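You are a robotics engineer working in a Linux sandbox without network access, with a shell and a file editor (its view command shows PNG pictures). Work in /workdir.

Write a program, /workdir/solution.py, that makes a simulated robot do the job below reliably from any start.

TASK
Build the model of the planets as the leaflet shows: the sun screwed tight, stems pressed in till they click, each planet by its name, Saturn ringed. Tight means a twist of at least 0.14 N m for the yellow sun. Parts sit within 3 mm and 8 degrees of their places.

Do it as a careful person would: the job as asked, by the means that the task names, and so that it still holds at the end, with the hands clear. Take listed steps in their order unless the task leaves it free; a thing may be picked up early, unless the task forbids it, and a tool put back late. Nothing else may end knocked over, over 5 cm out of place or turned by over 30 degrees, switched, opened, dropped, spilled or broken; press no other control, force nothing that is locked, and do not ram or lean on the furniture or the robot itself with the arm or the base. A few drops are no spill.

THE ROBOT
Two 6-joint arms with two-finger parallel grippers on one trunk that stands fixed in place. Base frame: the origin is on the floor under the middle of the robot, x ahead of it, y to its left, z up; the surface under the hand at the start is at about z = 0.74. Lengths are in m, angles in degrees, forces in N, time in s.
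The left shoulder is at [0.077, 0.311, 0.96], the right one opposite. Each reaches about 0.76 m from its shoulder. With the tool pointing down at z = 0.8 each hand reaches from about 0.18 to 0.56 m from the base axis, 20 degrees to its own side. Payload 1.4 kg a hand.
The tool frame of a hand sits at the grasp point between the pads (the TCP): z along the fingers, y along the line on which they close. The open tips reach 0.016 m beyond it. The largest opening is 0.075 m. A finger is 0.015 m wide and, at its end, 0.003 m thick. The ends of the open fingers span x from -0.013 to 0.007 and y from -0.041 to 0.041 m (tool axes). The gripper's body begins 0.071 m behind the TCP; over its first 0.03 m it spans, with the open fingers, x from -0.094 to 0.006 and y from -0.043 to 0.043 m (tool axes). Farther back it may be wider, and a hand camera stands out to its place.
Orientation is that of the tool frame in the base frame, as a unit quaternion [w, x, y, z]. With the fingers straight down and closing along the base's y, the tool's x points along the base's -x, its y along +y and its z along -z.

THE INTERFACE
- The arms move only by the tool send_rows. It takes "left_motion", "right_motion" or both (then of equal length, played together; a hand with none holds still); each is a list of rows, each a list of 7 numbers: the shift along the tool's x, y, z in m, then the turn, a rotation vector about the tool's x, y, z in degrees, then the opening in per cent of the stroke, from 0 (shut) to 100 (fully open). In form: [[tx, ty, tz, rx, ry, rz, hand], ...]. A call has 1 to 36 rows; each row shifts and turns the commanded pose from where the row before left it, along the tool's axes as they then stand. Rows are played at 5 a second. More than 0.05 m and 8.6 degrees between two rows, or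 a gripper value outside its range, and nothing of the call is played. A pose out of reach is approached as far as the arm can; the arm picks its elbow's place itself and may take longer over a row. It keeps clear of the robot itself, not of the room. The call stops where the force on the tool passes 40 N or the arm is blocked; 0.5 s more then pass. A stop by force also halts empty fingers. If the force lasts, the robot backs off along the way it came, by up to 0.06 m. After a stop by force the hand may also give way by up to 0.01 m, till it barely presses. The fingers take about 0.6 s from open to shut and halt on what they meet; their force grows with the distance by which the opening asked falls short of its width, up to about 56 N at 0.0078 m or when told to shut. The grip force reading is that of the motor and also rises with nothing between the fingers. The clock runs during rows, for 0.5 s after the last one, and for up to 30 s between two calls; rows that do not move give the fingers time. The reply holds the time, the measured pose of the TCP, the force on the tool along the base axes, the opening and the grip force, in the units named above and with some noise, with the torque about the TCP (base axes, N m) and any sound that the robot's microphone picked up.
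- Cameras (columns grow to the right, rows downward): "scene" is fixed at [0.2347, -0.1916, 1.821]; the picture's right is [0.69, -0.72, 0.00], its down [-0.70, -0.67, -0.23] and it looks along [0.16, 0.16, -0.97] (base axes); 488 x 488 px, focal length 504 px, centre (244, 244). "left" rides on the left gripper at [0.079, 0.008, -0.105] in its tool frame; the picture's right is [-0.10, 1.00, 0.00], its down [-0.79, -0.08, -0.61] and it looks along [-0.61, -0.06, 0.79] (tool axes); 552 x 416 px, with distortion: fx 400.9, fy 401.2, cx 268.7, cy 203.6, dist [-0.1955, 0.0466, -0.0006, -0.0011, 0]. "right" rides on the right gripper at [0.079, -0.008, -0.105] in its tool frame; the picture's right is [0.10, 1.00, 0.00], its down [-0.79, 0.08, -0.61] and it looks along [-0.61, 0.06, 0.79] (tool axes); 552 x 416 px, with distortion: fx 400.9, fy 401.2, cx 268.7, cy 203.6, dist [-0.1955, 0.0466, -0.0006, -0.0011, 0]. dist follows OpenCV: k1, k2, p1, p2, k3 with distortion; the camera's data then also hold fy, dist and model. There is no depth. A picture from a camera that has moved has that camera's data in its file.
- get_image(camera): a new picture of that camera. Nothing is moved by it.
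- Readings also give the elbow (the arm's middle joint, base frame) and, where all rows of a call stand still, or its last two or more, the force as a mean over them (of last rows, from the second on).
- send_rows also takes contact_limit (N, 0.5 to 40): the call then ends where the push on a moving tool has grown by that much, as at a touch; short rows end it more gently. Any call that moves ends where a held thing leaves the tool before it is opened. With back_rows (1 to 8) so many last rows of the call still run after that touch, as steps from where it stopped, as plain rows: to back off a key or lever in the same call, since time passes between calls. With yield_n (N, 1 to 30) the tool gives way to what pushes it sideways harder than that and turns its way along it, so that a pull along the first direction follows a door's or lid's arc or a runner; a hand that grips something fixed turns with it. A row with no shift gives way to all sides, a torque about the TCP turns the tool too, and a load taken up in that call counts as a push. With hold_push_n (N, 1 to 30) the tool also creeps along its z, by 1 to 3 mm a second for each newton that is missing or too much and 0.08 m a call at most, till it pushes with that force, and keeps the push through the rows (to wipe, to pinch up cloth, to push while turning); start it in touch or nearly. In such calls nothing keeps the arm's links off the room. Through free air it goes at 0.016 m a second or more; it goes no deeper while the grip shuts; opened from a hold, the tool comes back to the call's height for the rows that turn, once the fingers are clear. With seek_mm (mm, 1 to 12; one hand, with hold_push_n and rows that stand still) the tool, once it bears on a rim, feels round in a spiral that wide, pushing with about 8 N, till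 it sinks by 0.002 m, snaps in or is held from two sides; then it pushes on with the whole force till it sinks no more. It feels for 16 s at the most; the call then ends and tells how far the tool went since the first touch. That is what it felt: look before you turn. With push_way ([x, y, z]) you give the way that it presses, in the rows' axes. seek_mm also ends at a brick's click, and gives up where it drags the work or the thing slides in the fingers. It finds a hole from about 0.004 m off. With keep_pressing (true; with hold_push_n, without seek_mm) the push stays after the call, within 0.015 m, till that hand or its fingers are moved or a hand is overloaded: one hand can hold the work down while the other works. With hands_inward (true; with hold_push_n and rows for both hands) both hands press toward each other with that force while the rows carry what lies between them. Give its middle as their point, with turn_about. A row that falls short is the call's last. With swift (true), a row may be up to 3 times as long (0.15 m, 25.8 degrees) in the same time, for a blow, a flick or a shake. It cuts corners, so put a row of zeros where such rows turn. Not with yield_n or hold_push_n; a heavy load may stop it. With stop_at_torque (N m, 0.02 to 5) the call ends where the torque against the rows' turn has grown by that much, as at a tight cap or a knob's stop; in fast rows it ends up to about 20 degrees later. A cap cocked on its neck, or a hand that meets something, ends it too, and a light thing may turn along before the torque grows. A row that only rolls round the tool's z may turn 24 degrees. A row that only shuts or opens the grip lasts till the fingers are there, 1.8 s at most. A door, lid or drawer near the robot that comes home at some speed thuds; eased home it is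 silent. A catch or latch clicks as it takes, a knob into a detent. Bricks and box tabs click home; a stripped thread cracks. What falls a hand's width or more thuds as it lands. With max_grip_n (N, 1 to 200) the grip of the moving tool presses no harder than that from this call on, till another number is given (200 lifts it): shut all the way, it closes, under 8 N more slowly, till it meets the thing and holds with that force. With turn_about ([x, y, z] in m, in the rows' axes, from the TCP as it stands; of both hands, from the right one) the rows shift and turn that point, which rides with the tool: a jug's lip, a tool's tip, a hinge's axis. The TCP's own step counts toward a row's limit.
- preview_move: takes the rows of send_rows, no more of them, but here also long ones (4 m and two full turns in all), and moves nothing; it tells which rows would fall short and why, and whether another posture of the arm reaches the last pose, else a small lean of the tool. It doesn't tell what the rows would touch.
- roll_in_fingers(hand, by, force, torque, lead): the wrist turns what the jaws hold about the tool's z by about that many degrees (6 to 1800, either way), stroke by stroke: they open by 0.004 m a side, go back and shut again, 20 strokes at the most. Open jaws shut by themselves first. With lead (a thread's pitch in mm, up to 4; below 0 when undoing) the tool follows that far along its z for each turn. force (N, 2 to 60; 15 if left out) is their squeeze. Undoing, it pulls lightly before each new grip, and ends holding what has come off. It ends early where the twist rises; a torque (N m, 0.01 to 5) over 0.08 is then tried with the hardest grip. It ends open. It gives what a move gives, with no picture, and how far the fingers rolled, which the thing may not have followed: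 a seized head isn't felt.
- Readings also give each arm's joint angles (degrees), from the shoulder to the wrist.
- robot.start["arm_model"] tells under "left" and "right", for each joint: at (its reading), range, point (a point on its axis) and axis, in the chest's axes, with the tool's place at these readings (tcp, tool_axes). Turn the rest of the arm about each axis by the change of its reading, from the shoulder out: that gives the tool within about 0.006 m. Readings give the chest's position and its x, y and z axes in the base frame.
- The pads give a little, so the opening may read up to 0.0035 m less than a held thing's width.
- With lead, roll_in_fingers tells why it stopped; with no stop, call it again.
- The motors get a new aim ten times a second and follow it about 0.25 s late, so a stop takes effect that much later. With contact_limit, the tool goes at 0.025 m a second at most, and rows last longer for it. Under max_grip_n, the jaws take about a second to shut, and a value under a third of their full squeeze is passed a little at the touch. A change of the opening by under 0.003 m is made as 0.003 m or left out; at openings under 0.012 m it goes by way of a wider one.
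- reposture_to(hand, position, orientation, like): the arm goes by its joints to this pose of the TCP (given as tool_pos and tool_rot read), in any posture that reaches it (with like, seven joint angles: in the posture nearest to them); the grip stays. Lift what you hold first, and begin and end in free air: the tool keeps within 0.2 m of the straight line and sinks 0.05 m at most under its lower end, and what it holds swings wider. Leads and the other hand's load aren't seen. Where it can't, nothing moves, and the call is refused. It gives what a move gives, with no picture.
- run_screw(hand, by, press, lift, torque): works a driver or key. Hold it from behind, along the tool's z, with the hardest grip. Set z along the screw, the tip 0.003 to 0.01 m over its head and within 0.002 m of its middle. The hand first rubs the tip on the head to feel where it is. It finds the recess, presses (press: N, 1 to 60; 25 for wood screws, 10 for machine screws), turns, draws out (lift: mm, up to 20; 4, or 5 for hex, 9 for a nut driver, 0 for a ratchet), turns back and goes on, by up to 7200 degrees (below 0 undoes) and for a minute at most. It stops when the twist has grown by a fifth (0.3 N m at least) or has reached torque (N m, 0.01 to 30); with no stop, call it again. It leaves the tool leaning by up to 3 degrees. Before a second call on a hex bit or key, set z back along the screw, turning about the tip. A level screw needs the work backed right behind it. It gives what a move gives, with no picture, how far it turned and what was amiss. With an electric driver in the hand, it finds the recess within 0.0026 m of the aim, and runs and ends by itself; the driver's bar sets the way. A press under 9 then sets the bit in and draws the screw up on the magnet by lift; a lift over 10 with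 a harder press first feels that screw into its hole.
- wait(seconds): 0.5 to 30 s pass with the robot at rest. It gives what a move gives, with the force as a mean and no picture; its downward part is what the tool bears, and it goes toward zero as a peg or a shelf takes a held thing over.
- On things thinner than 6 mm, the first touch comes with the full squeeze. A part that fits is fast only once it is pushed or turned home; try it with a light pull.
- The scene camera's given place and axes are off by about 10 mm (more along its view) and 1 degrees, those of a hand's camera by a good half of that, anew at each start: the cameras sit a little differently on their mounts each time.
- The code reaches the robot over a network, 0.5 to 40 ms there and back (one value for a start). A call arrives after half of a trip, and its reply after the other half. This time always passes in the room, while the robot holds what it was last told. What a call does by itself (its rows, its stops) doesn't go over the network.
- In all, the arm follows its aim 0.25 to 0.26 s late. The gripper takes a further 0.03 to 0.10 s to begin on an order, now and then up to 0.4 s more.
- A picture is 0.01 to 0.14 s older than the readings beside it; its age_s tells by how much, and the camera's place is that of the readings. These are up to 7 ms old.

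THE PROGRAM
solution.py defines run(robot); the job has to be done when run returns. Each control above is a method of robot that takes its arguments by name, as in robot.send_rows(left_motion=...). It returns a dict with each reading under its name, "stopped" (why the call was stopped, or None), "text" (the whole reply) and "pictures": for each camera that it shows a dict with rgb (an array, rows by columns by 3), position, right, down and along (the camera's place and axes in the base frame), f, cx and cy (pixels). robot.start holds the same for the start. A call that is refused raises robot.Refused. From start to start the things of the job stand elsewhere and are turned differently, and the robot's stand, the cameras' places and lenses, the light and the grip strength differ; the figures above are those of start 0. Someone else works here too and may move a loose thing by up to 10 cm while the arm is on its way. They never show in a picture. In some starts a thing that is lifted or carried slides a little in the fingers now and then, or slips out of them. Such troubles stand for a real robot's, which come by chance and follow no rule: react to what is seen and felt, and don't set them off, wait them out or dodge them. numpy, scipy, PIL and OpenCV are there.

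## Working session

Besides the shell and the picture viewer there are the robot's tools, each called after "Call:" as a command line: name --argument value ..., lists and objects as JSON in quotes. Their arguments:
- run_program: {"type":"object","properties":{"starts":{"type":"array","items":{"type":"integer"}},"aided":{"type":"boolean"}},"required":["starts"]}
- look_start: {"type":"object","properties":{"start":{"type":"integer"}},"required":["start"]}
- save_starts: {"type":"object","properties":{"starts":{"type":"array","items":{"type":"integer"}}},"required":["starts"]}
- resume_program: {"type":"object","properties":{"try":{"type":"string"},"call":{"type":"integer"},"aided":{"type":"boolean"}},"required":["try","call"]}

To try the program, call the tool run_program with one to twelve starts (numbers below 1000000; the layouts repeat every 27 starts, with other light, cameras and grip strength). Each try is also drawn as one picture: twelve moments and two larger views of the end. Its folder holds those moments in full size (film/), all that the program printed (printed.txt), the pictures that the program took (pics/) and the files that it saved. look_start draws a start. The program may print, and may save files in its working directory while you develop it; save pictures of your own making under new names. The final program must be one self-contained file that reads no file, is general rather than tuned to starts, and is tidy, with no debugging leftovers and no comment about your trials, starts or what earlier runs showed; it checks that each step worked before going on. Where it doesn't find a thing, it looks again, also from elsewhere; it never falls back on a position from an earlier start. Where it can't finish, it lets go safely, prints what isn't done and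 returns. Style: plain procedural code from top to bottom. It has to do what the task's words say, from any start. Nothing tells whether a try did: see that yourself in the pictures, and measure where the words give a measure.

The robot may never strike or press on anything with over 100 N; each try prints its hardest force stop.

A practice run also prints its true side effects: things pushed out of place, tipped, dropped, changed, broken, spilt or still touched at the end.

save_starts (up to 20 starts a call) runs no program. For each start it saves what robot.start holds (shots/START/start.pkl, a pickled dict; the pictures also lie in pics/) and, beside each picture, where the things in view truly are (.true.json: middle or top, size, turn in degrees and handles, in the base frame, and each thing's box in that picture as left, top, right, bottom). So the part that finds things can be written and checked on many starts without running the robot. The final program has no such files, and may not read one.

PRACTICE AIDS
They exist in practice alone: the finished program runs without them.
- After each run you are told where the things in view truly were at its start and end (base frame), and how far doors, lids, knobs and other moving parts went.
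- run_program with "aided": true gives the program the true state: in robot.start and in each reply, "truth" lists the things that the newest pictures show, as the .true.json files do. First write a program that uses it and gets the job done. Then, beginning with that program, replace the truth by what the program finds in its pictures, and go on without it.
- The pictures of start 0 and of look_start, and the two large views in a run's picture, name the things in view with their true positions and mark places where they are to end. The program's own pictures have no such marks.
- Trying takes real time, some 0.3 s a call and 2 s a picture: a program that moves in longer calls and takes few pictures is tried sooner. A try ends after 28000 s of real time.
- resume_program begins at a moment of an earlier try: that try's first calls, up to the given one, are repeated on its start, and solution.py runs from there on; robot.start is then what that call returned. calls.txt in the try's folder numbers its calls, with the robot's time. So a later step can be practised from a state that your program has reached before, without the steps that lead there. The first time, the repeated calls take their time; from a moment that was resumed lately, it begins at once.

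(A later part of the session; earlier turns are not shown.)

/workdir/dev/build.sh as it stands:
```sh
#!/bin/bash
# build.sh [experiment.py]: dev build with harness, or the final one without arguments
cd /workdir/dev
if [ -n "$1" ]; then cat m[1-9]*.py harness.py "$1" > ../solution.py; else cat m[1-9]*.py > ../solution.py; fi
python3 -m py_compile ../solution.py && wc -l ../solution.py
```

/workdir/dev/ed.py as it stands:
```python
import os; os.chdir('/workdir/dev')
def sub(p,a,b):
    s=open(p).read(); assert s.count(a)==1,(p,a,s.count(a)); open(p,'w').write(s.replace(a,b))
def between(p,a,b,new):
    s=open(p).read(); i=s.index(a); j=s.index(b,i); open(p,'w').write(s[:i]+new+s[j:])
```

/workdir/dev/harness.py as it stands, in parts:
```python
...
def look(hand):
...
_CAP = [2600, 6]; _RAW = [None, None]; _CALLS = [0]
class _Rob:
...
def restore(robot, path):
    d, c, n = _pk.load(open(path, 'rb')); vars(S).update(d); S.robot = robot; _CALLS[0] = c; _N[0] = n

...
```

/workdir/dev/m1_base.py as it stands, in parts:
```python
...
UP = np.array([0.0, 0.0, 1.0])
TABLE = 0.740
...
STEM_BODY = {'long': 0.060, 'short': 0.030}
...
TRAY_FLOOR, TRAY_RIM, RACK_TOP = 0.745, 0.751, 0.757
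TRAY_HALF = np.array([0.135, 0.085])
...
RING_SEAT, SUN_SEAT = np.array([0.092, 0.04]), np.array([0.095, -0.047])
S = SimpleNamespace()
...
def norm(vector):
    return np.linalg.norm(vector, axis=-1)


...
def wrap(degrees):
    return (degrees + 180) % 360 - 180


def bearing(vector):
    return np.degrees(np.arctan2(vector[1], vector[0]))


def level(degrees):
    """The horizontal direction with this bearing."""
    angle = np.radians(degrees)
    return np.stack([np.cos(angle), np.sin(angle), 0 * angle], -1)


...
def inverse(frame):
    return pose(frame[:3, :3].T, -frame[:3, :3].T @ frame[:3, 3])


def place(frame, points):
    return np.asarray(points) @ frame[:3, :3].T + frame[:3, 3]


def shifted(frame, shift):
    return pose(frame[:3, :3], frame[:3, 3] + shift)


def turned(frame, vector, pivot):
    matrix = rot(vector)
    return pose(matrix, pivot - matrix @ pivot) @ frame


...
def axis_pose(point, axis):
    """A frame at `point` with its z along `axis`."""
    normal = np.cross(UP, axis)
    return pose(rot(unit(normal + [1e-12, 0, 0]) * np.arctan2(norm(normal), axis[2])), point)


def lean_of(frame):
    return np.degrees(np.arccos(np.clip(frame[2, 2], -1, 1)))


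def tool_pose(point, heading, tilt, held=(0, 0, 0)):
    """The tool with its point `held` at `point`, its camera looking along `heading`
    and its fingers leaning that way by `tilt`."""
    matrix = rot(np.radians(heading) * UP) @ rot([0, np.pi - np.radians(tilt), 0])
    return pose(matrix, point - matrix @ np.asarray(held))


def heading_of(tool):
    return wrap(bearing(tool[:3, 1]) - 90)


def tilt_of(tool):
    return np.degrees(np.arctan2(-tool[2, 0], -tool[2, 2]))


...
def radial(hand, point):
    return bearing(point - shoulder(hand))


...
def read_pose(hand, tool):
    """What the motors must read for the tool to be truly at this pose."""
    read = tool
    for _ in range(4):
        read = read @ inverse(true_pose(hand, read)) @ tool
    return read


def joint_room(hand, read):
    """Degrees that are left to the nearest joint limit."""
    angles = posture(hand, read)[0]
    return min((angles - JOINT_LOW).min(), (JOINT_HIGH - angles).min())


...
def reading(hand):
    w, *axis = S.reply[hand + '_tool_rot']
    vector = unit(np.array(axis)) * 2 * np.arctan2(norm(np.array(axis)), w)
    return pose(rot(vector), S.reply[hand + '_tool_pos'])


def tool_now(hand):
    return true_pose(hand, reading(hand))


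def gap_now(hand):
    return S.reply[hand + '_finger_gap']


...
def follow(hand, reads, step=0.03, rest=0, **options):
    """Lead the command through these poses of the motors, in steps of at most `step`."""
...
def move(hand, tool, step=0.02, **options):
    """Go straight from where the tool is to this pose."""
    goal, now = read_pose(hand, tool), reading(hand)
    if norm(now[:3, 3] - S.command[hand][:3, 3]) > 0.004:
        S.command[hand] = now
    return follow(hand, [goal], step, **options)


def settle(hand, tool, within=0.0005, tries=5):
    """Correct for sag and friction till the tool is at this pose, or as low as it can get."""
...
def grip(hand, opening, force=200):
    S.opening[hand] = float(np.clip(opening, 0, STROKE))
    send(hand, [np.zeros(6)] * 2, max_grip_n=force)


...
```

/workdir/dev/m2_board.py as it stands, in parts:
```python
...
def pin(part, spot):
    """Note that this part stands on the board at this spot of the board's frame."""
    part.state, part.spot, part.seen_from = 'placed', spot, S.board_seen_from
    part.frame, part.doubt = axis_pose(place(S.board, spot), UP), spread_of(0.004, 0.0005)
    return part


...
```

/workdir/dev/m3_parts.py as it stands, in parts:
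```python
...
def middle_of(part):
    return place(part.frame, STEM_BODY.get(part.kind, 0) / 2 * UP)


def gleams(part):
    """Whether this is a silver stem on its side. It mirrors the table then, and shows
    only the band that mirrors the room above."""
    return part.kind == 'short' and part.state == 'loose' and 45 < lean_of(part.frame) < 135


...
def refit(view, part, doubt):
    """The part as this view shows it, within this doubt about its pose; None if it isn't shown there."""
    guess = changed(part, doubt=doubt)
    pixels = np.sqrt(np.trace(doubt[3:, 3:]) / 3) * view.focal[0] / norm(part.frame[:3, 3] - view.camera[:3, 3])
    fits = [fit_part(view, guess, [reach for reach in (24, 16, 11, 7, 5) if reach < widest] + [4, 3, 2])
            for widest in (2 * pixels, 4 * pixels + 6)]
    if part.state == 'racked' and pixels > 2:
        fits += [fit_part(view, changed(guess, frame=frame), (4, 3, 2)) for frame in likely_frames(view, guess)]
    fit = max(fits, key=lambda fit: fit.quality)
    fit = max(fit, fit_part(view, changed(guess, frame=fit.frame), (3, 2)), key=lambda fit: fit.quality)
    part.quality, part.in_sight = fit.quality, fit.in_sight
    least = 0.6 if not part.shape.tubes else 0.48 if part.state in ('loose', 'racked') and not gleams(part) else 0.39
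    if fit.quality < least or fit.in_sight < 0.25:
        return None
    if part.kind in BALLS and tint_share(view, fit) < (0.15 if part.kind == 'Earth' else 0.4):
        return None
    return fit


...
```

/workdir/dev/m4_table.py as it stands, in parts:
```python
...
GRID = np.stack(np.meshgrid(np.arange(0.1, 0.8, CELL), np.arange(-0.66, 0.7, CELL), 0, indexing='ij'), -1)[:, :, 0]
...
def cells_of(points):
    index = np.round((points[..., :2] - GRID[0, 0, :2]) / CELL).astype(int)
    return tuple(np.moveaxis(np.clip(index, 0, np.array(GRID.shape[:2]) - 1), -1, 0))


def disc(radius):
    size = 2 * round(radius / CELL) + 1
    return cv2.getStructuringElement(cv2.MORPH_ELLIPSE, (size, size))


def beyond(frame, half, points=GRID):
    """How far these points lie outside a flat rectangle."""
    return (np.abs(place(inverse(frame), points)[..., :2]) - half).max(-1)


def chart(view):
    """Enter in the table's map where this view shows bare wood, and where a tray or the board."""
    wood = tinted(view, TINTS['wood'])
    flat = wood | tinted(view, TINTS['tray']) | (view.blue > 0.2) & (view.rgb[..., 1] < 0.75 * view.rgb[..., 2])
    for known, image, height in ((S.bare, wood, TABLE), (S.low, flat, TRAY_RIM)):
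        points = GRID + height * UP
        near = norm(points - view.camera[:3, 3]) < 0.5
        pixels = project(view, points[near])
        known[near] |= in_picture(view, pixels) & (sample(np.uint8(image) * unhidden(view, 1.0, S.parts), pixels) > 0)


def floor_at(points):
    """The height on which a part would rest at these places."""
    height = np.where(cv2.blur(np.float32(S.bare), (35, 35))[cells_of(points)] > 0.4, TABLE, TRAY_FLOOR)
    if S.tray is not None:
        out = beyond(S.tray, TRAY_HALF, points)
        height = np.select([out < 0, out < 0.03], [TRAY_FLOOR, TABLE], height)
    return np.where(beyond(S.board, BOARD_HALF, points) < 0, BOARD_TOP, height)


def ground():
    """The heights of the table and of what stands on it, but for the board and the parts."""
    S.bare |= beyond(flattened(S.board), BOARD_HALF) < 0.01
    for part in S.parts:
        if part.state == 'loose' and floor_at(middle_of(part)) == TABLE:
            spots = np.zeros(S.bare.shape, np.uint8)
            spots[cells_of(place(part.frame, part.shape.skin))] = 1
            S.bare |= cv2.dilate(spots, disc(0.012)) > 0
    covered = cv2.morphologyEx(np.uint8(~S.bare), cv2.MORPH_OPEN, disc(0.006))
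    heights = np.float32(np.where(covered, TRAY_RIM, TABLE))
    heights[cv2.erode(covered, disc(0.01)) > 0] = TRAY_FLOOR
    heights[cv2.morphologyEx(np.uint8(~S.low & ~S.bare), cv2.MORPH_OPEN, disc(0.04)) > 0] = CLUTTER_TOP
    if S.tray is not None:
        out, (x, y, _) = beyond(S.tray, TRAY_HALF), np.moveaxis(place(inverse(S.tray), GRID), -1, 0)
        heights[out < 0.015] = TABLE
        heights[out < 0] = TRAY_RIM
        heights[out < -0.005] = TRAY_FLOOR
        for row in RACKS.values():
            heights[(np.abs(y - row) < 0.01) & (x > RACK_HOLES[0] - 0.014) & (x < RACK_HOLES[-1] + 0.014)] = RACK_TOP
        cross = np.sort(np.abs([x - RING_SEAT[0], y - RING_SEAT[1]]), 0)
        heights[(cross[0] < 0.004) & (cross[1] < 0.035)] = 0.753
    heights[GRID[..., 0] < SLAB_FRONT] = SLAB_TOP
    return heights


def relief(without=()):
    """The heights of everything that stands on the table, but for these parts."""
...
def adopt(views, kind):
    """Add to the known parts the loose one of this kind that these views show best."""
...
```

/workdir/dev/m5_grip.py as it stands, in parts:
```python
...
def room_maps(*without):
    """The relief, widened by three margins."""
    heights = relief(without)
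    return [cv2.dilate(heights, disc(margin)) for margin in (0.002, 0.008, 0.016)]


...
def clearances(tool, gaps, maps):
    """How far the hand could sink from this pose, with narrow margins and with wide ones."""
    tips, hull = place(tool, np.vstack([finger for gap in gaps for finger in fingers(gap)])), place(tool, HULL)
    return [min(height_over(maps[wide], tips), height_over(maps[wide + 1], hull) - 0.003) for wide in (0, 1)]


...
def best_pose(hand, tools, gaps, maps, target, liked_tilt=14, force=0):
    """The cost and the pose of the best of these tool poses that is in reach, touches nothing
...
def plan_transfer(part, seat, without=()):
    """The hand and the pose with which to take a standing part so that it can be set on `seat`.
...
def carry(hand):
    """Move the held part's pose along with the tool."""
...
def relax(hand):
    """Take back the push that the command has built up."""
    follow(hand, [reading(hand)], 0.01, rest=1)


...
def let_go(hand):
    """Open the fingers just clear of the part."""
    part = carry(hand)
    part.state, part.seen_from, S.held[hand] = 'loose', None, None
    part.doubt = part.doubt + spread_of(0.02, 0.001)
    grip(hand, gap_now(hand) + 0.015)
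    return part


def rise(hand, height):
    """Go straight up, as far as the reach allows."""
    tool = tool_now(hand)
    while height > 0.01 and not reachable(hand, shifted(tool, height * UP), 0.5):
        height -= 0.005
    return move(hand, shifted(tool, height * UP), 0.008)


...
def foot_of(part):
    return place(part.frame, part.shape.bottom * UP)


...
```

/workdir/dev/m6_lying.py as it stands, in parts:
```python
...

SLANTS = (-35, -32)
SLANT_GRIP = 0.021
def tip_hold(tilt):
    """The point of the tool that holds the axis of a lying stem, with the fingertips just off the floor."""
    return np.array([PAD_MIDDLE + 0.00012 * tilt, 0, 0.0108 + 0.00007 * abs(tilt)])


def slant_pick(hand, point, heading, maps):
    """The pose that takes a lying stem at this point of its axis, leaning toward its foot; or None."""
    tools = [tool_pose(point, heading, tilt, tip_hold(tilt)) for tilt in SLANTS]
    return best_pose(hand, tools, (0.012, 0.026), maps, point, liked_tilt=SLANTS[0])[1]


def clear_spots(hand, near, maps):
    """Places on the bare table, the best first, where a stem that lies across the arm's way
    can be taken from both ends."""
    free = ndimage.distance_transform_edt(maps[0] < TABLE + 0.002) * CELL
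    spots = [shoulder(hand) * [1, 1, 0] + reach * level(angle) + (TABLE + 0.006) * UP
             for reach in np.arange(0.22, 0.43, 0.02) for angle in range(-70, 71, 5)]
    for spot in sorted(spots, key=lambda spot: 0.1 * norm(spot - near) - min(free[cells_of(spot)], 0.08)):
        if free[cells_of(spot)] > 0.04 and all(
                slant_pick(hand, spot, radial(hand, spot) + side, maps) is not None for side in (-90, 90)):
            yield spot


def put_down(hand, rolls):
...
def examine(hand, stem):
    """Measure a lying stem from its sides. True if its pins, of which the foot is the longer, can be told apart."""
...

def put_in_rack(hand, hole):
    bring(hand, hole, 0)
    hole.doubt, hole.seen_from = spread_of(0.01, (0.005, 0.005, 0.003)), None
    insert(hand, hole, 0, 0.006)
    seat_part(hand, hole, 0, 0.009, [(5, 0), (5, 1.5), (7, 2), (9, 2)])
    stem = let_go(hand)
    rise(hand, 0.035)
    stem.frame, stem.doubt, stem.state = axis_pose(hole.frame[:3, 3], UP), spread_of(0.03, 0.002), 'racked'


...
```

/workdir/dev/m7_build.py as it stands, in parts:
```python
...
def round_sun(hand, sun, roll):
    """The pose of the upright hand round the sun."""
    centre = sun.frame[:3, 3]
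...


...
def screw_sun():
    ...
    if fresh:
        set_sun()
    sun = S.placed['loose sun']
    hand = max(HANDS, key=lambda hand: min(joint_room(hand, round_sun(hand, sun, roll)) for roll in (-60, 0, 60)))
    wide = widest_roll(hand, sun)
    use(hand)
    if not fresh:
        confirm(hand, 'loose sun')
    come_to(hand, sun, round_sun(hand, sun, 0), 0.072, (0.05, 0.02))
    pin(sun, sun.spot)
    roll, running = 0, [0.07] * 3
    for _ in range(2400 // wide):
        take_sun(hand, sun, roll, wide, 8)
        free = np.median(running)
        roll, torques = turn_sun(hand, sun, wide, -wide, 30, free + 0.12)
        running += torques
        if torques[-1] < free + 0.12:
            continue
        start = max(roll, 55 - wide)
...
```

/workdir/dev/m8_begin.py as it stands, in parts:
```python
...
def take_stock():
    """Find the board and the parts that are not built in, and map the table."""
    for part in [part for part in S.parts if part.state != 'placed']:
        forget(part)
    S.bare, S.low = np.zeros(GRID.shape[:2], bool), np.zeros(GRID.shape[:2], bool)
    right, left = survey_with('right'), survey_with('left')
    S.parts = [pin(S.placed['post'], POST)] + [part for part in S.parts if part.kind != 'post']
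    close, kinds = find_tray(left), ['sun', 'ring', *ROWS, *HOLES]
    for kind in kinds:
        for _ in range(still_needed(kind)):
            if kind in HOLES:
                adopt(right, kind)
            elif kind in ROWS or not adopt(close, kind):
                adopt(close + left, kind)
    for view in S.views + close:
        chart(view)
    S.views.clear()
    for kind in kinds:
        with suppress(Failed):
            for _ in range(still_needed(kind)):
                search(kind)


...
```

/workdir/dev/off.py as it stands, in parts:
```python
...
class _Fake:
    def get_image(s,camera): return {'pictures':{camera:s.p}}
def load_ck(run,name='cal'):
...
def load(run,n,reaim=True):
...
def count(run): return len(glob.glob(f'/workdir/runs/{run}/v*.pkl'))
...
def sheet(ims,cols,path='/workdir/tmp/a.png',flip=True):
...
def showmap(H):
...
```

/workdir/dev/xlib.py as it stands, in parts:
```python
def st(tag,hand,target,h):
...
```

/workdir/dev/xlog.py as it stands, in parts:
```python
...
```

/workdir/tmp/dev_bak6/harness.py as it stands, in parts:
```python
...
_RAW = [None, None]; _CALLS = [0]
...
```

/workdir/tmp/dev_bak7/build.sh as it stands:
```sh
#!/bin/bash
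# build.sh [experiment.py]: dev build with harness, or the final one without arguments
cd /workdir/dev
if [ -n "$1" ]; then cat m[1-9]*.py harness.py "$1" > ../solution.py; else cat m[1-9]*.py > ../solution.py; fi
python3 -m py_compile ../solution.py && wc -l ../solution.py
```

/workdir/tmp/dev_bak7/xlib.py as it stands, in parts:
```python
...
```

```bash
cd /workdir/dev; cat > /tmp/t.py <<'EOF'
exec(open('/workdir/dev/off.py').read())
run='044_start140'
load_ck(run,'set_stem_Jupiter')
groups=[];last=-9
for n in range(1,count(run)+1):
    d=pickle.load(open(f'/workdir/runs/{run}/v{n:03d}.pkl','rb'))
    if 'examine' in d['who']:
        if n!=last+1: groups.append([])
        groups[-1].append(n); last=n
for g in groups:
    d=pickle.load(open(f'/workdir/runs/{run}/v{g[0]:03d}.pkl','rb')); vars(S).update(d['extra']); S.board=d['board']
    stem=min([p for p in S.parts if p.kind in STEM_BODY and p.state=='loose'],key=lambda p:norm(middle_of(p)-d['tool'][:3,3]))
    views=[load(run,n,False) for n in g]
    close_views=lambda *a: views
    r=examine('left',stem); m=room_maps(stem); pt=place(stem.frame,SLANT_GRIP*UP); h=bearing(stem.frame[:3,2])
    ts=[tool_pose(pt,h,t,tip_hold(t)) for t in SLANTS]
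    print(g[0],round(d['t']),r,middle_of(stem),'floor',floor_at(middle_of(stem)),'lean',round(lean_of(stem.frame),1),'roll',round(wrap(h-radial('left',pt))),[(round(joint_room('left',read_pose('left',t))),round(clearances(t,(.012,.026),m)[0]*1e3,1)) for t in ts],'out',beyond(S.tray,TRAY_HALF,middle_of(stem)).round(3))
EOF
python3 /tmp/t.py
```

```text
152 940 True [0.4225 0.3532 0.751 ] floor 0.745 lean 91.0 roll -5 [(-19, np.float64(-5.9)), (-17, np.float64(-4.7))] out -0.011
161 1011 True [0.4764 0.2638 0.746 ] floor 0.74 lean 89.1 roll -89 [(36, np.float64(-46.4)), (38, np.float64(-40.0))] out 0.079Traceback (most recent call last):
  File "/tmp/t.py", line 15, in <module>
    r=examine('left',stem); m=room_maps(stem); pt=place(stem.frame,SLANT_GRIP*UP); h=bearing(stem.frame[:3,2])
  File "/workdir/dev/m6_lying.py", line 105, in examine
    raise Failed('the loose stem is not where it was')
Failed: the loose stem is not where it was
```

```bash
cd /workdir/dev; grep -n "RING_SEAT\|TRAY_FLOOR\b.*=" m1_base.py; cat > /tmp/e.py <<'EOF'
exec(open('/workdir/dev/ed.py').read())
p='m6_lying.py'
sub(p,'''    """Places on the bare table, the best first, where a stem that lies across the arm's way
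    can be taken from both ends."""''','''    """Other places on the bare table, the best first, where a stem that lies across the arm's way
    can be taken from both ends with room to spare."""''')
sub(p,'''        if free[cells_of(spot)] > 0.04 and all(
                slant_pick(hand, spot, radial(hand, spot) + side, maps) is not None for side in (-90, 90)):
''','''        headings = radial(hand, spot) + np.array([-90, 90])
        if free[cells_of(spot)] > 0.04 and norm((spot - near)[:2]) > 0.03 and all(
                slant_pick(hand, spot + 0.02 * level(heading + aside), heading, maps) is not None
                for heading, aside in product(headings, (-35, 35))):
''')
p='m3_parts.py'
sub(p,'''    if part.state == 'racked' and pixels > 2:''','''    known = part.state == 'racked' or part.state == 'loose' and part.seen_from is not None and not gleams(part)
    if known and pixels > 2:''')
p='m4_table.py'
sub(p,'''        height = np.select([out < 0, out < 0.03], [TRAY_FLOOR, TABLE], height)''','''        on_cross = norm(place(inverse(S.tray), points)[..., :2] - RING_SEAT) < 0.025
        height = np.select([on_cross, out < 0, out < 0.03], [CROSS_TOP, TRAY_FLOOR, TABLE], height)''')
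sub(p,'''        cross = np.sort(np.abs([x - RING_SEAT[0], y - RING_SEAT[1]]), 0)
        heights[(cross[0] < 0.004) & (cross[1] < 0.035)] = 0.753
''','''        seat = next((place(inverse(S.tray), middle_of(part)) for part in S.parts
                     if part.kind == 'ring' and floor_at(middle_of(part)) == CROSS_TOP), RING_SEAT)
        cross = np.sort(np.abs([x - seat[0], y - seat[1]]), 0)
        heights[(cross[0] < 0.006) & (cross[1] < 0.036)] = CROSS_TOP
''')
p='m7_build.py'
sub(p,'''round_sun(hand, sun, 0), 0.072, (0.05, 0.02))
    pin(sun, sun.spot)
    roll, running = 0,''','''round_sun(hand, sun, wide), 0.072, (0.05, 0.02))
    pin(sun, sun.spot)
    roll, running = wide,''')
p='m5_grip.py'
sub(p,'''    """Open the fingers just clear of the part."""
''','''    """Slacken the grip, so that a jammed part can right itself, and open the fingers just clear of it."""
    grip(hand, 0, 6)
''')
EOF
python3 /tmp/e.py; sed -n '/^TRAY_HALF/,/^S = /p' m1_base.py; sed -n '/^def look/,/^def aim/p' m2_board.py; python3 ov.py 2 1.4 044_start137:251 044_start135:238
```

```text
69:TRAY_FLOOR, TRAY_RIM, RACK_TOP = 0.745, 0.751, 0.757
73:RING_SEAT, SUN_SEAT = np.array([0.092, 0.04]), np.array([0.095, -0.047])
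TRAY_HALF = np.array([0.135, 0.085])
RACKS = {'long': 0.03, 'short': -0.04}
RACK_HOLES = (-0.105, -0.06, -0.015, 0.03)
RING_SEAT, SUN_SEAT = np.array([0.092, 0.04]), np.array([0.095, -0.047])

S = SimpleNamespace()
def look(hand):
    """A new picture with its lens, and the camera's and the tool's true poses."""
    picture = S.robot.get_image(camera=hand)['pictures'][hand]
    rgb = cv2.GaussianBlur(picture['rgb'].astype(np.float32), (0, 0), 0.6)
    view = SimpleNamespace(
        hand=hand, rgb=rgb, root=np.sqrt(rgb + 10), read=reading(hand), gap=gap_now(hand),
        focal=np.array([picture['f'], picture.get('fy', picture['f'])]),
        centre=np.array([picture['cx'], picture['cy']]) - 0.5,
        dist=np.array(picture.get('dist', np.zeros(5)), float),
        tints=cv2.blur(np.log((rgb[..., ::2] + 10) / (rgb[..., 1:2] + 10)), (3, 3)),
        bright=rgb @ np.float32([0.3, 0.5, 0.2]),
        blue=(rgb[..., 2] - rgb[..., 0]) / (rgb[..., 2] + rgb[..., 0] + 20))
    across, down = cv2.Sobel(view.root, -1, 1, 0) / 8, cv2.Sobel(view.root, -1, 0, 1) / 8
    view.grain = cv2.GaussianBlur(np.dstack([(across * across).sum(2), (across * down).sum(2),
                                             (down * down).sum(2)]), (0, 0), 1.3)
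    return aim(view)


def aim(view):
```

View /workdir/tmp/a.png

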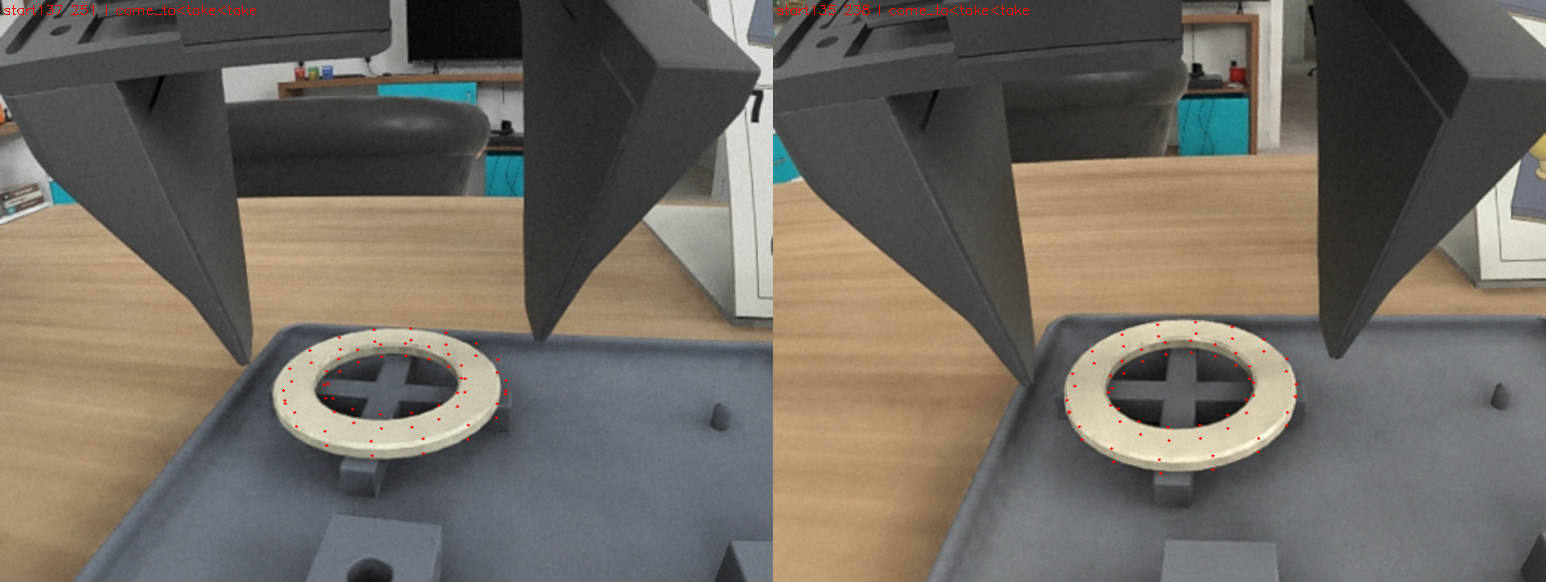

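```bash
cd /workdir/dev; sed -i 's/^TRAY_FLOOR, TRAY_RIM, RACK_TOP = 0.745, 0.751, 0.757/TRAY_FLOOR, TRAY_RIM, CROSS_TOP, RACK_TOP = 0.745, 0.751, 0.753, 0.757/' m1_base.py; cat > /tmp/t.py <<'EOF'
exec(open('/workdir/dev/off.py').read())
for f in sorted(glob.glob('/workdir/runs/04[34]*/ck_set_planet_Neptune.pkl')):
    run=f.split('/')[3]; load_ck(run,'set_planet_Neptune')
    p=[p for p in S.parts if p.kind=='ring']
    old=p[0].frame[:3,3] if p else None
    S.parts=[q for q in S.parts if q.kind!='ring']
    ns=[n for n in range(25,52) if (lambda d:d['hand']=='left' and 'find_tray' in d['who'])(pickle.load(open(f'/workdir/runs/{run}/v{n:03d}.pkl','rb')))]
    r=adopt([load(run,n) for n in ns],'ring') or adopt([load(run,n) for n in range(ns[0]-9,ns[0])],'ring')
    if r is None: print(run,'not found',ns); continue
    sat=S.placed['Saturn']
    try:
        h,t=plan_transfer(r,sat.frame[:3,3]+0.002*UP,[sat]); o=f"head{heading_of(t)-bearing(S.tray[:3,0]):.0f} tilt{tilt_of(t):.0f}"
    except Failed as e: o=e
    load_ck(run,'set_stem_Jupiter'); S.parts=[q for q in S.parts if q.state!='loose' or q.kind!='short']
    t0=time.time(); sp=list(clear_spots('left',np.array([.4,.35,.746]),room_maps()))
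    print(run[9:],old,r.frame[:3,3],round(r.quality,2),o,'spots',len(sp),sp[0][:2],round(time.time()-t0))
EOF
python3 /tmp/t.py
```

```text
118 [0.5838 0.4941 0.7572] [0.6223 0.5096 0.756 ] 0.75 head-20 tilt45 spots 22 [0.3161 0.3451] 1
124 [0.6265 0.4249 0.754 ] [0.6239 0.4221 0.7565] 0.79 head30 tilt25 spots 5 [0.3043 0.3889] 0
128 [0.6399 0.4051 0.7505] [0.6345 0.4018 0.7565] 0.82 head41 tilt30 spots 45 [0.3161 0.3451] 1
134 [0.6365 0.5136 0.7542] [0.6346 0.5114 0.7568] 0.73 head40 tilt40 spots 6 [0.46 0.3 ] 0
135 [0.6337 0.3656 0.7548] [0.6302 0.3644 0.7573] 0.8 head27 tilt25 spots 20 [0.3161 0.3451] 1
137 [0.6502 0.4505 0.7543] [0.6469 0.4464 0.757 ] 0.81 head35 tilt30 spots 44 [0.3357 0.3486] 1
139 [0.6327 0.4268 0.7534] [0.6282 0.4237 0.7571] 0.79 head41 tilt30 spots 7 [0.3043 0.3889] 0Traceback (most recent call last):
  File "/tmp/t.py", line 16, in <module>
    print(run[9:],old,r.frame[:3,3],round(r.quality,2),o,'spots',len(sp),sp[0][:2],round(time.time()-t0))
                                                                         ~~^^^
IndexError: list index out of range
```

```bash
cd /workdir/dev; cat > /tmp/t.py <<'EOF'
exec(open('/workdir/dev/off.py').read())
ims=[]
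for run in ('044_start140','043_start124','043_start134'):
    load_ck(run,'set_stem_Jupiter'); im=showmap(relief())[:, :420]; ims.append(cv2.resize(im,None,fx=1.3,fy=1.3))
sheet(ims,3,flip=False)
EOF
python3 /tmp/t.py
```

```text
(no output)
```

View /workdir/tmp/a.png

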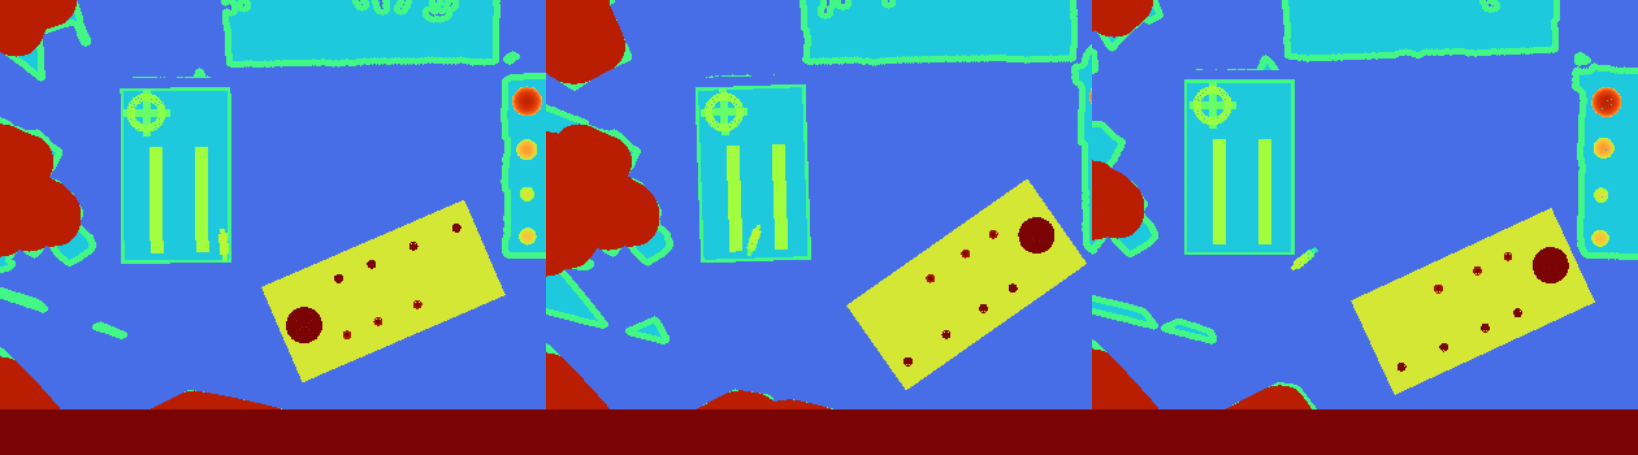

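```bash
cd /workdir/dev; cat > /tmp/e.py <<'EOF'
exec(open('/workdir/dev/ed.py').read())
p='m4_table.py'
sub(p,'''    """Enter in the table's map where this view shows bare wood, and where a tray or the board."""''','''    """Enter in the table's map where this view shows bare wood, where a tray or the board, and where anything."""''')
sub(p,'''((S.bare, wood, TABLE), (S.low, flat, TRAY_RIM)):''','''((S.bare, wood, TABLE), (S.low, flat, TRAY_RIM), (S.seen, 1, TABLE)):''')
sub(p,'''    covered = cv2.morphologyEx(np.uint8(~S.bare), cv2.MORPH_OPEN, disc(0.006))
''','''    behind_fingers = ~S.seen & (cv2.morphologyEx(np.uint8(S.bare), cv2.MORPH_CLOSE, disc(0.02)) > 0)
    covered = cv2.morphologyEx(np.uint8(~S.bare & ~behind_fingers), cv2.MORPH_OPEN, disc(0.006))
''')
p='m8_begin.py'
sub(p,'''    S.bare, S.low = np.zeros(GRID.shape[:2], bool), np.zeros(GRID.shape[:2], bool)
''','''    S.bare, S.low, S.seen = np.zeros((3, *GRID.shape[:2]), bool)
''')
p='m6_lying.py'
sub(p,'''    for spot in sorted(spots, key=lambda spot: 0.1 * norm(spot - near) - min(free[cells_of(spot)], 0.08)):
        headings = radial(hand, spot) + np.array([-90, 90])
        if free[cells_of(spot)] > 0.04 and norm((spot - near)[:2]) > 0.03 and all(
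                slant_pick(hand, spot + 0.02 * level(heading + aside), heading, maps) is not None
                for heading, aside in product(headings, (-35, 35))):
''','''    spots = [spot for spot in spots if free[cells_of(spot)] > 0.04 and norm((spot - near)[:2]) > 0.03]
    spots.sort(key=lambda spot: 0.1 * norm(spot - near) - min(free[cells_of(spot)], 0.08))
    for spare, spot in product((0.02, 0.008, 0), spots):
        if all(slant_pick(hand, spot + spare * level(heading + aside), heading, maps) is not None
               for heading, aside in product(radial(hand, spot) + np.array([-90, 90]), (-35, 35))):
''')
sub(p,'''            yield spot
''','''            yield spot
    yield from spots
''')
sub(p,'''    """Other places on the bare table, the best first, where a stem that lies across the arm's way
    can be taken from both ends with room to spare."""''','''    """Other places on the bare table; first those where a stem that lies across the arm's way
    can be taken from both ends with room to spare."""''')
EOF
python3 /tmp/e.py; cat > /tmp/t.py <<'EOF'
exec(open('/workdir/dev/off.py').read())
ims=[]
for run in ('044_start140','043_start124','043_start134','044_start145'):
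    n1=pickle.load(open(f'/workdir/runs/{run}/ck_take_stock.pkl','rb'))[2]
    load_ck(run,'take_stock'); S.bare,S.low,S.seen=np.zeros((3,*GRID.shape[:2]),bool)
    for n in range(1,n1+1): chart(load(run,n))
    m=S.bare,S.low,S.seen; ground(); load_ck(run,'set_stem_Jupiter'); S.seen=m[2]
    S.parts=[q for q in S.parts if q.state!='loose' or q.kind!='short']
    t0=time.time(); sp=next(clear_spots('left',np.array([.4,.35,.746]),room_maps())); print(run,sp,round(time.time()-t0,1))
    if run[-3:]=='145':
        S.parts=[q for q in S.parts if q.kind!='ring']
        ns=[n for n in range(25,52) if (lambda d:d['hand']=='left' and 'find_tray' in d['who'])(pickle.load(open(f'/workdir/runs/{run}/v{n:03d}.pkl','rb')))]
        r=adopt([load(run,n) for n in ns],'ring'); print(ns,r and (r.frame[:3,3],r.quality))
EOF
python3 /tmp/t.py
cat > x20.py <<'EOF'
def run(robot):
    r=_Rob(robot); restore(r,'/workdir/runs/044_start145/ck_set_stem_Jupiter.pkl'); S.seen=S.low.copy()
    d=_pk.load(open('/workdir/runs/044_start145/v216.pkl','rb')); vars(S).update(d['extra'])
    S.reply=robot.start; h='left'; S.command[h]=reading(h); S.opening[h]=0
    def show(tag):
        look(h); print(tag,S.reply['left_gripper_force'],gap_now(h),S.reply['left_ft_force'],[(t['centre'],t['tilt']) for t in _RAW[1] if 'short' in t.get('name','') and t['centre'][1]>.3])
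    show('start')
    if GENTLE: grip(h,0,6); show('slack')
    grip(h,gap_now(h)+0.015); show('open')
    rise(h,0.035); show('up')
EOF
(cat xlib.py xlog.py; echo GENTLE=0; cat x20.py) > /tmp/x.py; ./build.sh /tmp/x.py
```

```text
044_start140 [0.3198 0.45   0.746 ] 0.2
043_start124 [0.3043 0.3889 0.746 ] 0.1
043_start134 [0.46  0.3   0.746] 0.1
044_start145 [0.3161 0.3451 0.746 ] 0.1
[35, 36, 37] (array([0.6202, 0.5099, 0.7566]), np.float64(0.7450980392156863))
2487 ../solution.py
```

Call:
resume_program --try "044_start145" --call 906 --aided true

```text
start 145: the program ran to its end; ended at 1228 s after 5 calls; force stops 0; side effects: none; picture: runs/045_start145/film.png
truly, at the start (base frame, m): planet board middle [0.443, 0.191, 0.77], turned 21.0 degrees; grey planet middle [0.499, -0.155, 0.754], turned -90.0 degrees; cream planet middle [0.435, -0.075, 0.757], turned -90.0 degrees; blue planet middle [0.567, -0.156, 0.757], turned -90.0 degrees; red planet middle [0.5, -0.075, 0.755], turned -90.0 degrees; orange planet middle [0.64, -0.076, 0.766], turned -90.0 degrees; planet ring middle [0.633, 0.501, 0.755], turned -89.0 degrees; beige planet middle [0.639, -0.156, 0.762], turned -90.0 degrees; teal planet middle [0.434, -0.155, 0.76], turned -90.0 degrees; purple planet middle [0.568, -0.076, 0.759], turned -90.0 degrees; short silver stem middle [0.288, 0.414, 0.746], turned 173.0 degrees; long gold stem middle [0.436, 0.489, 0.786], turned -89.0 degrees; short silver stem middle [0.482, 0.419, 0.771], turned -89.0 degrees; long gold stem middle [0.481, 0.489, 0.786], turned -89.0 degrees; short silver stem middle [0.527, 0.42, 0.771], turned -89.0 degrees; long gold stem middle [0.526, 0.49, 0.786], turned -89.0 degrees
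truly, at the end (base frame, m): planet board middle [0.363, 0.04, 0.77], turned 42.0 degrees; grey planet middle [0.501, -0.16, 0.754], turned -89.0 degrees; blue planet middle [0.569, -0.159, 0.757], turned -89.0 degrees; red planet middle [0.5, -0.08, 0.755], turned -89.0 degrees; orange planet middle [0.64, -0.078, 0.766], turned -89.0 degrees; planet ring middle [0.616, 0.495, 0.755], turned -91.0 degrees; beige planet middle [0.641, -0.158, 0.762], turned -89.0 degrees; purple planet middle [0.568, -0.079, 0.759], turned -89.0 degrees; short silver stem middle [0.419, 0.416, 0.771], turned -169.0 degrees; long gold stem middle [0.292, 0.037, 0.79], turned -170.0 degrees; short silver stem middle [0.332, -0.042, 0.775], turned 172.0 degrees; long gold stem middle [0.333, 0.074, 0.79], turned -156.0 degrees; yellow sun middle [0.265, -0.048, 0.817], turned -163.0 degrees; stem tray middle [0.524, 0.456, 0.748], turned -90.0 degrees; teal t-shirt middle [0.492, 0.737, 0.784], its own corners (two of the hem, then the upper outer ends) [[0.398, 0.73, 0.743], [0.502, 0.756, 0.742], [0.411, 0.609, 0.752], [0.423, 0.797, 0.741]], the middle of its top edge [0.602, 0.706, 0.745], 12% lying open
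start 52.0 0.0107 [0.7, -0.7, 2.3] [([0.419, 0.417, 0.771], 4)]
open 0.0 0.0255 [0.1, 0.5, 0.9] [([0.419, 0.416, 0.771], 0)]
up 0.0 0.0255 [0.8, -0.4, -2.3] [([0.419, 0.416, 0.771], 0)]
```

```bash
cd /workdir/dev; sed -i "s/^    show('start')$/    pass/" x20.py; (cat xlib.py xlog.py; echo GENTLE=0; cat x20.py) > /tmp/x.py; ./build.sh /tmp/x.py; cat > ../solution.py <<'EOF'
def run(robot):
    g=robot.start['left_finger_gap']+0.015
    r=robot.send_rows(left_motion=[[0]*6+[100*g/0.075]]*2,max_grip_n=200)
    print(r['t'],[(t['centre'],t['tilt']) for t in r['truth'] if 'short' in t.get('name','')])
    r=robot.get_image(camera='left')
    print(r['t'],[(t['centre'],t['tilt']) for t in r['truth'] if 'short' in t.get('name','')])
EOF
```

```text
2487 ../solution.py
```

Call:
resume_program --try "044_start145" --call 906 --aided true

```text
start 145: the program crashed; ended at 1227 s after 2 calls; force stops 0; side effects: none; picture: runs/046_start145/film.png
truly, at the start (base frame, m): planet board middle [0.443, 0.191, 0.77], turned 21.0 degrees; grey planet middle [0.499, -0.155, 0.754], turned -90.0 degrees; cream planet middle [0.435, -0.075, 0.757], turned -90.0 degrees; blue planet middle [0.567, -0.156, 0.757], turned -90.0 degrees; red planet middle [0.5, -0.075, 0.755], turned -90.0 degrees; orange planet middle [0.64, -0.076, 0.766], turned -90.0 degrees; planet ring middle [0.633, 0.501, 0.755], turned -89.0 degrees; beige planet middle [0.639, -0.156, 0.762], turned -90.0 degrees; teal planet middle [0.434, -0.155, 0.76], turned -90.0 degrees; purple planet middle [0.568, -0.076, 0.759], turned -90.0 degrees; short silver stem middle [0.288, 0.414, 0.746], turned 173.0 degrees; long gold stem middle [0.436, 0.489, 0.786], turned -89.0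 degrees; short silver stem middle [0.482, 0.419, 0.771], turned -89.0 degrees; long gold stem middle [0.481, 0.489, 0.786], turned -89.0 degrees; short silver stem middle [0.527, 0.42, 0.771], turned -89.0 degrees; long gold stem middle [0.526, 0.49, 0.786], turned -89.0 degrees
truly, at the end (base frame, m): planet board middle [0.363, 0.04, 0.77], turned 42.0 degrees; grey planet middle [0.501, -0.16, 0.754], turned -89.0 degrees; blue planet middle [0.569, -0.159, 0.757], turned -89.0 degrees; orange planet middle [0.64, -0.078, 0.766], turned -89.0 degrees; planet ring middle [0.616, 0.495, 0.755], turned -90.0 degrees; beige planet middle [0.641, -0.158, 0.762], turned -89.0 degrees; purple planet middle [0.568, -0.079, 0.759], turned -89.0 degrees; short silver stem middle [0.422, 0.466, 0.751], turned -78.0 degrees; long gold stem middle [0.292, 0.037, 0.79], turned -170.0 degrees; long gold stem middle [0.333, 0.074, 0.79], turned -156.0 degrees; long gold stem middle [0.438, 0.169, 0.79], turned -128.0 degrees; yellow sun middle [0.265, -0.048, 0.817], turned -163.0 degrees; stem tray middle [0.523, 0.455, 0.748], turned -90.0 degrees; teal t-shirt middle [0.492, 0.737, 0.784], its own corners (two of the hem, then the upper outer ends) [[0.398, 0.73, 0.743], [0.502, 0.756, 0.742], [0.411, 0.609, 0.752], [0.423, 0.797, 0.741]], the middle of its top edge [0.602, 0.706, 0.745], 12% lying open
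1226.5 [([0.422, 0.465, 0.751], 90)]
Traceback (most recent call last):
  File "solution.py", line 6, in run
    print(r['t'],[(t['centre'],t['tilt']) for t in r['truth'] if 'short' in t.get('name','')])
          ~^^^^^
KeyError: 't'
```

```bash
cd /workdir/dev; cat > x20.py <<'EOF'
def run(robot):
    r=_Rob(robot); restore(r,'/workdir/runs/044_start145/ck_set_stem_Jupiter.pkl'); S.seen=S.low.copy()
    d=_pk.load(open('/workdir/runs/044_start145/v216.pkl','rb')); vars(S).update(d['extra']); _CAP[0]=9999
    S.reply=robot.start; h='left'; S.command[h]=reading(h); S.opening[h]=0
    def tr():
        t=[t for t in _RAW[1] if 'short' in t.get('name','') and t['centre'][1]>.3][0]; return np.array(t['centre']),t['tilt']
    grip(h,0,6); print('slack',S.reply['left_gripper_force'],tr()); tool=tool_now(h); c0=tr()[0]; foot=foot_of(carry(h))
    grip(h,0.026); print('open',tr()); relax(h)
    rng=np.random.default_rng(0); out=[]
    for i in range(70):
        gentle=i<40; sh=tr()[0]-c0
        t0=shifted(turned(tool,np.radians(2)*tool[:3,1],foot),sh)
        move(h,t0,0.005); settle(h,t0,0.001,3); grip(h,0,200)
        base=turned(S.command[h],np.radians(rng.uniform(4,7))*tool[:3,1],foot+sh+(reading(h)-tool_now(h))[:3,3])
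        follow(h,[shifted(base,np.r_[rng.uniform(-.003,.003,2),-rng.uniform(.001,.005)])],0.005,rest=1)
        a=tr()[1]
        if gentle: grip(h,0,6)
        b=tr()[1]; grip(h,0.026); c=tr()[1]; out.append(f"{'g' if gentle else 'A'}{a}/{b}/{c}")
        if c>25: break
    print(' '.join(out))
EOF
(cat xlib.py xlog.py x20.py) > /tmp/x.py; ./build.sh /tmp/x.py
```

```text
2496 ../solution.py
```

Call:
resume_program --try "044_start145" --call 906 --aided true

```text
start 145: the program ran to its end; ended at 1241 s after 16 calls; force stops 0; side effects: none; picture: runs/047_start145/film.png
truly, at the start (base frame, m): planet board middle [0.443, 0.191, 0.77], turned 21.0 degrees; grey planet middle [0.499, -0.155, 0.754], turned -90.0 degrees; cream planet middle [0.435, -0.075, 0.757], turned -90.0 degrees; blue planet middle [0.567, -0.156, 0.757], turned -90.0 degrees; red planet middle [0.5, -0.075, 0.755], turned -90.0 degrees; orange planet middle [0.64, -0.076, 0.766], turned -90.0 degrees; planet ring middle [0.633, 0.501, 0.755], turned -89.0 degrees; beige planet middle [0.639, -0.156, 0.762], turned -90.0 degrees; teal planet middle [0.434, -0.155, 0.76], turned -90.0 degrees; purple planet middle [0.568, -0.076, 0.759], turned -90.0 degrees; short silver stem middle [0.288, 0.414, 0.746], turned 173.0 degrees; long gold stem middle [0.436, 0.489, 0.786], turned -89.0 degrees; short silver stem middle [0.482, 0.419, 0.771], turned -89.0 degrees; long gold stem middle [0.481, 0.489, 0.786], turned -89.0 degrees; short silver stem middle [0.527, 0.42, 0.771], turned -89.0 degrees; long gold stem middle [0.526, 0.49, 0.786], turned -89.0 degrees
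truly, at the end (base frame, m): planet board middle [0.363, 0.04, 0.77], turned 42.0 degrees; grey planet middle [0.501, -0.16, 0.754], turned -89.0 degrees; blue planet middle [0.569, -0.159, 0.757], turned -89.0 degrees; orange planet middle [0.64, -0.078, 0.766], turned -89.0 degrees; planet ring middle [0.615, 0.494, 0.755], turned -91.0 degrees; beige planet middle [0.641, -0.158, 0.762], turned -89.0 degrees; purple planet middle [0.568, -0.079, 0.759], turned -89.0 degrees; short silver stem middle [0.443, 0.42, 0.763], turned 102.0 degrees; long gold stem middle [0.292, 0.037, 0.79], turned -170.0 degrees; short silver stem middle [0.332, -0.042, 0.775], turned 172.0 degrees; long gold stem middle [0.333, 0.074, 0.79], turned -156.0 degrees; short silver stem middle [0.37, -0.007, 0.775], turned -149.0 degrees; long gold stem middle [0.384, 0.121, 0.79], turned -138.0 degrees; yellow sun middle [0.265, -0.048, 0.817], turned -163.0 degrees; stem tray middle [0.523, 0.454, 0.748], turned -90.0 degrees; teal t-shirt middle [0.492, 0.737, 0.784], its own corners (two of the hem, then the upper outer ends) [[0.398, 0.73, 0.743], [0.502, 0.756, 0.742], [0.411, 0.609, 0.752], [0.423, 0.797, 0.741]], the middle of its top edge [0.602, 0.706, 0.745], 12% lying open
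slack 8.7 (array([0.419, 0.417, 0.771]), 4)
open (array([0.418, 0.415, 0.771]), 0)
g6/6/0 g6/7/90
```

```bash
cd /workdir/dev; cat > /tmp/e.py <<'EOF'
exec(open('/workdir/dev/ed.py').read())
sub('m5_grip.py','''    """Slacken the grip, so that a jammed part can right itself, and open the fingers just clear of it."""
    grip(hand, 0, 6)
''','''    """Open the fingers just clear of the part."""
''')
p='m6_lying.py'
sub(p,'SLANTS = (-35, -32)','SLANTS = (-36, -32)')
sub(p,'''    tools = [tool_pose(point, heading, tilt, tip_hold(tilt)) for tilt in SLANTS]
    return best_pose(hand, tools, (0.012, 0.026), maps, point, liked_tilt=SLANTS[0])[1]
''','''    tools = [tool_pose(point, heading, tilt, tip_hold(tilt)) for tilt in SLANTS]
    return next((tool for tool in tools if best_pose(hand, [tool], (0.012, 0.026), maps, point)[0] < np.inf), None)
''')
sub(p,'''def put_in_rack(hand, hole):''','''def straighten(hand):
    """Turn the held stem upright about its foot: one that is let go aslant in a hole jumps out."""
    for _ in range(4):
        frame, command = carry(hand).frame, S.command[hand]
        if lean_of(frame) > 1:
            pivot = (command + frame - tool_now(hand))[:3, 3]
            follow(hand, [turned(command, np.cross(frame[:3, 2], UP), pivot)], 0.005, rest=1)


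def put_in_rack(hand, hole):''')
sub(p,'''    stem = let_go(hand)
    rise(hand, 0.035)''','''    straighten(hand)
    stem = let_go(hand)
    rise(hand, 0.035)''')
EOF
python3 /tmp/e.py; cat > x20.py <<'EOF'
def run(robot):
    r=_Rob(robot); restore(r,'/workdir/runs/044_start145/ck_set_stem_Jupiter.pkl'); S.seen=S.low.copy()
    d=_pk.load(open('/workdir/runs/044_start145/v216.pkl','rb')); vars(S).update(d['extra']); _CAP[0]=9999
    S.reply=robot.start; h='left'; S.command[h]=reading(h); S.opening[h]=0
    def tr():
        t=[t for t in _RAW[1] if 'short' in t.get('name','') and t['centre'][1]>.3][0]; return np.array(t['centre']),t['tilt']
    straighten(h); print('straight',tr()); tool=tool_now(h); c0=tr()[0]; foot=foot_of(carry(h)); p=S.held[h]
    grip(h,0.026); print('open',tr()); relax(h)
    rng=np.random.default_rng(0); out=[]
    for i in range(40):
        sh=tr()[0]-c0
        t0=shifted(tool,sh)
        move(h,t0,0.005); settle(h,t0,0.001,3); grip(h,0,200)
        p.frame=axis_pose(foot+sh+.01*UP,UP); p.carrier=tool_now(h)
        base=turned(S.command[h],np.radians(rng.uniform(4,6))*tool[:3,1],foot+sh+(reading(h)-tool_now(h))[:3,3])
        follow(h,[shifted(base,np.r_[rng.uniform(-.003,.003,2),-rng.uniform(.001,.005)])],0.005,rest=1)
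        a=tr()[1]; straighten(h)
        b=tr()[1]; grip(h,0.026); c=tr()[1]; out.append(f"{a}/{b}/{c}"); relax(h)
        if c>25: break
    print(' '.join(out),tilt_of(tool))
EOF
(cat xlib.py xlog.py x20.py) > /tmp/x.py; ./build.sh /tmp/x.py
```

```text
2505 ../solution.py
```

Call:
resume_program --try "044_start145" --call 906 --aided true

```text
start 145: the program ran to its end; ended at 1522 s after 315 calls; force stops 0; side effects: none; picture: runs/048_start145/film.png
truly, at the start (base frame, m): planet board middle [0.443, 0.191, 0.77], turned 21.0 degrees; grey planet middle [0.499, -0.155, 0.754], turned -90.0 degrees; cream planet middle [0.435, -0.075, 0.757], turned -90.0 degrees; blue planet middle [0.567, -0.156, 0.757], turned -90.0 degrees; red planet middle [0.5, -0.075, 0.755], turned -90.0 degrees; orange planet middle [0.64, -0.076, 0.766], turned -90.0 degrees; planet ring middle [0.633, 0.501, 0.755], turned -89.0 degrees; beige planet middle [0.639, -0.156, 0.762], turned -90.0 degrees; teal planet middle [0.434, -0.155, 0.76], turned -90.0 degrees; purple planet middle [0.568, -0.076, 0.759], turned -90.0 degrees; short silver stem middle [0.288, 0.414, 0.746], turned 173.0 degrees; long gold stem middle [0.436, 0.489, 0.786], turned -89.0 degrees; short silver stem middle [0.482, 0.419, 0.771], turned -89.0 degrees; long gold stem middle [0.481, 0.489, 0.786], turned -89.0 degrees; short silver stem middle [0.527, 0.42, 0.771], turned -89.0 degrees; long gold stem middle [0.526, 0.49, 0.786], turned -89.0 degrees
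truly, at the end (base frame, m): planet board middle [0.363, 0.04, 0.77], turned 42.0 degrees; grey planet middle [0.501, -0.16, 0.754], turned -89.0 degrees; blue planet middle [0.569, -0.159, 0.757], turned -89.0 degrees; orange planet middle [0.64, -0.078, 0.766], turned -89.0 degrees; planet ring middle [0.651, 0.514, 0.755], turned -92.0 degrees; beige planet middle [0.641, -0.158, 0.762], turned -89.0 degrees; teal planet middle [0.436, -0.161, 0.76], turned -89.0 degrees; purple planet middle [0.568, -0.079, 0.759], turned -89.0 degrees; short silver stem middle [0.453, 0.442, 0.771], turned -152.0 degrees; long gold stem middle [0.292, 0.037, 0.79], turned -170.0 degrees; yellow sun middle [0.265, -0.048, 0.817], turned -163.0 degrees; stem tray middle [0.559, 0.478, 0.748], turned -92.0 degrees; teal t-shirt middle [0.492, 0.737, 0.784], its own corners (two of the hem, then the upper outer ends) [[0.398, 0.73, 0.743], [0.502, 0.756, 0.742], [0.411, 0.609, 0.752], [0.423, 0.797, 0.741]], the middle of its top edge [0.602, 0.706, 0.745], 12% lying open; planet model leaflet middle [0.8, 0.168, 0.873], turned -89.0 degrees
straight (array([0.419, 0.417, 0.771]), 1)
open (array([0.419, 0.417, 0.771]), 0)
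5/1/0 5/1/0 5/1/0 6/1/0 6/2/0 4/1/0 5/2/0 7/2/0 4/1/0 5/2/0 4/1/0 4/0/0 4/1/0 6/2/0 5/1/0 4/1/0 3/1/0 4/1/0 5/1/0 5/1/0 6/1/0 4/1/0 3/1/0 3/1/0 4/1/0 4/1/0 4/0/0 4/1/0 5/1/0 6/2/0 5/2/0 4/0/0 4/1/0 5/1/0 5/1/0 5/1/0 4/1/0 5/1/0 3/1/0 6/0/0 58.25801817842913
```

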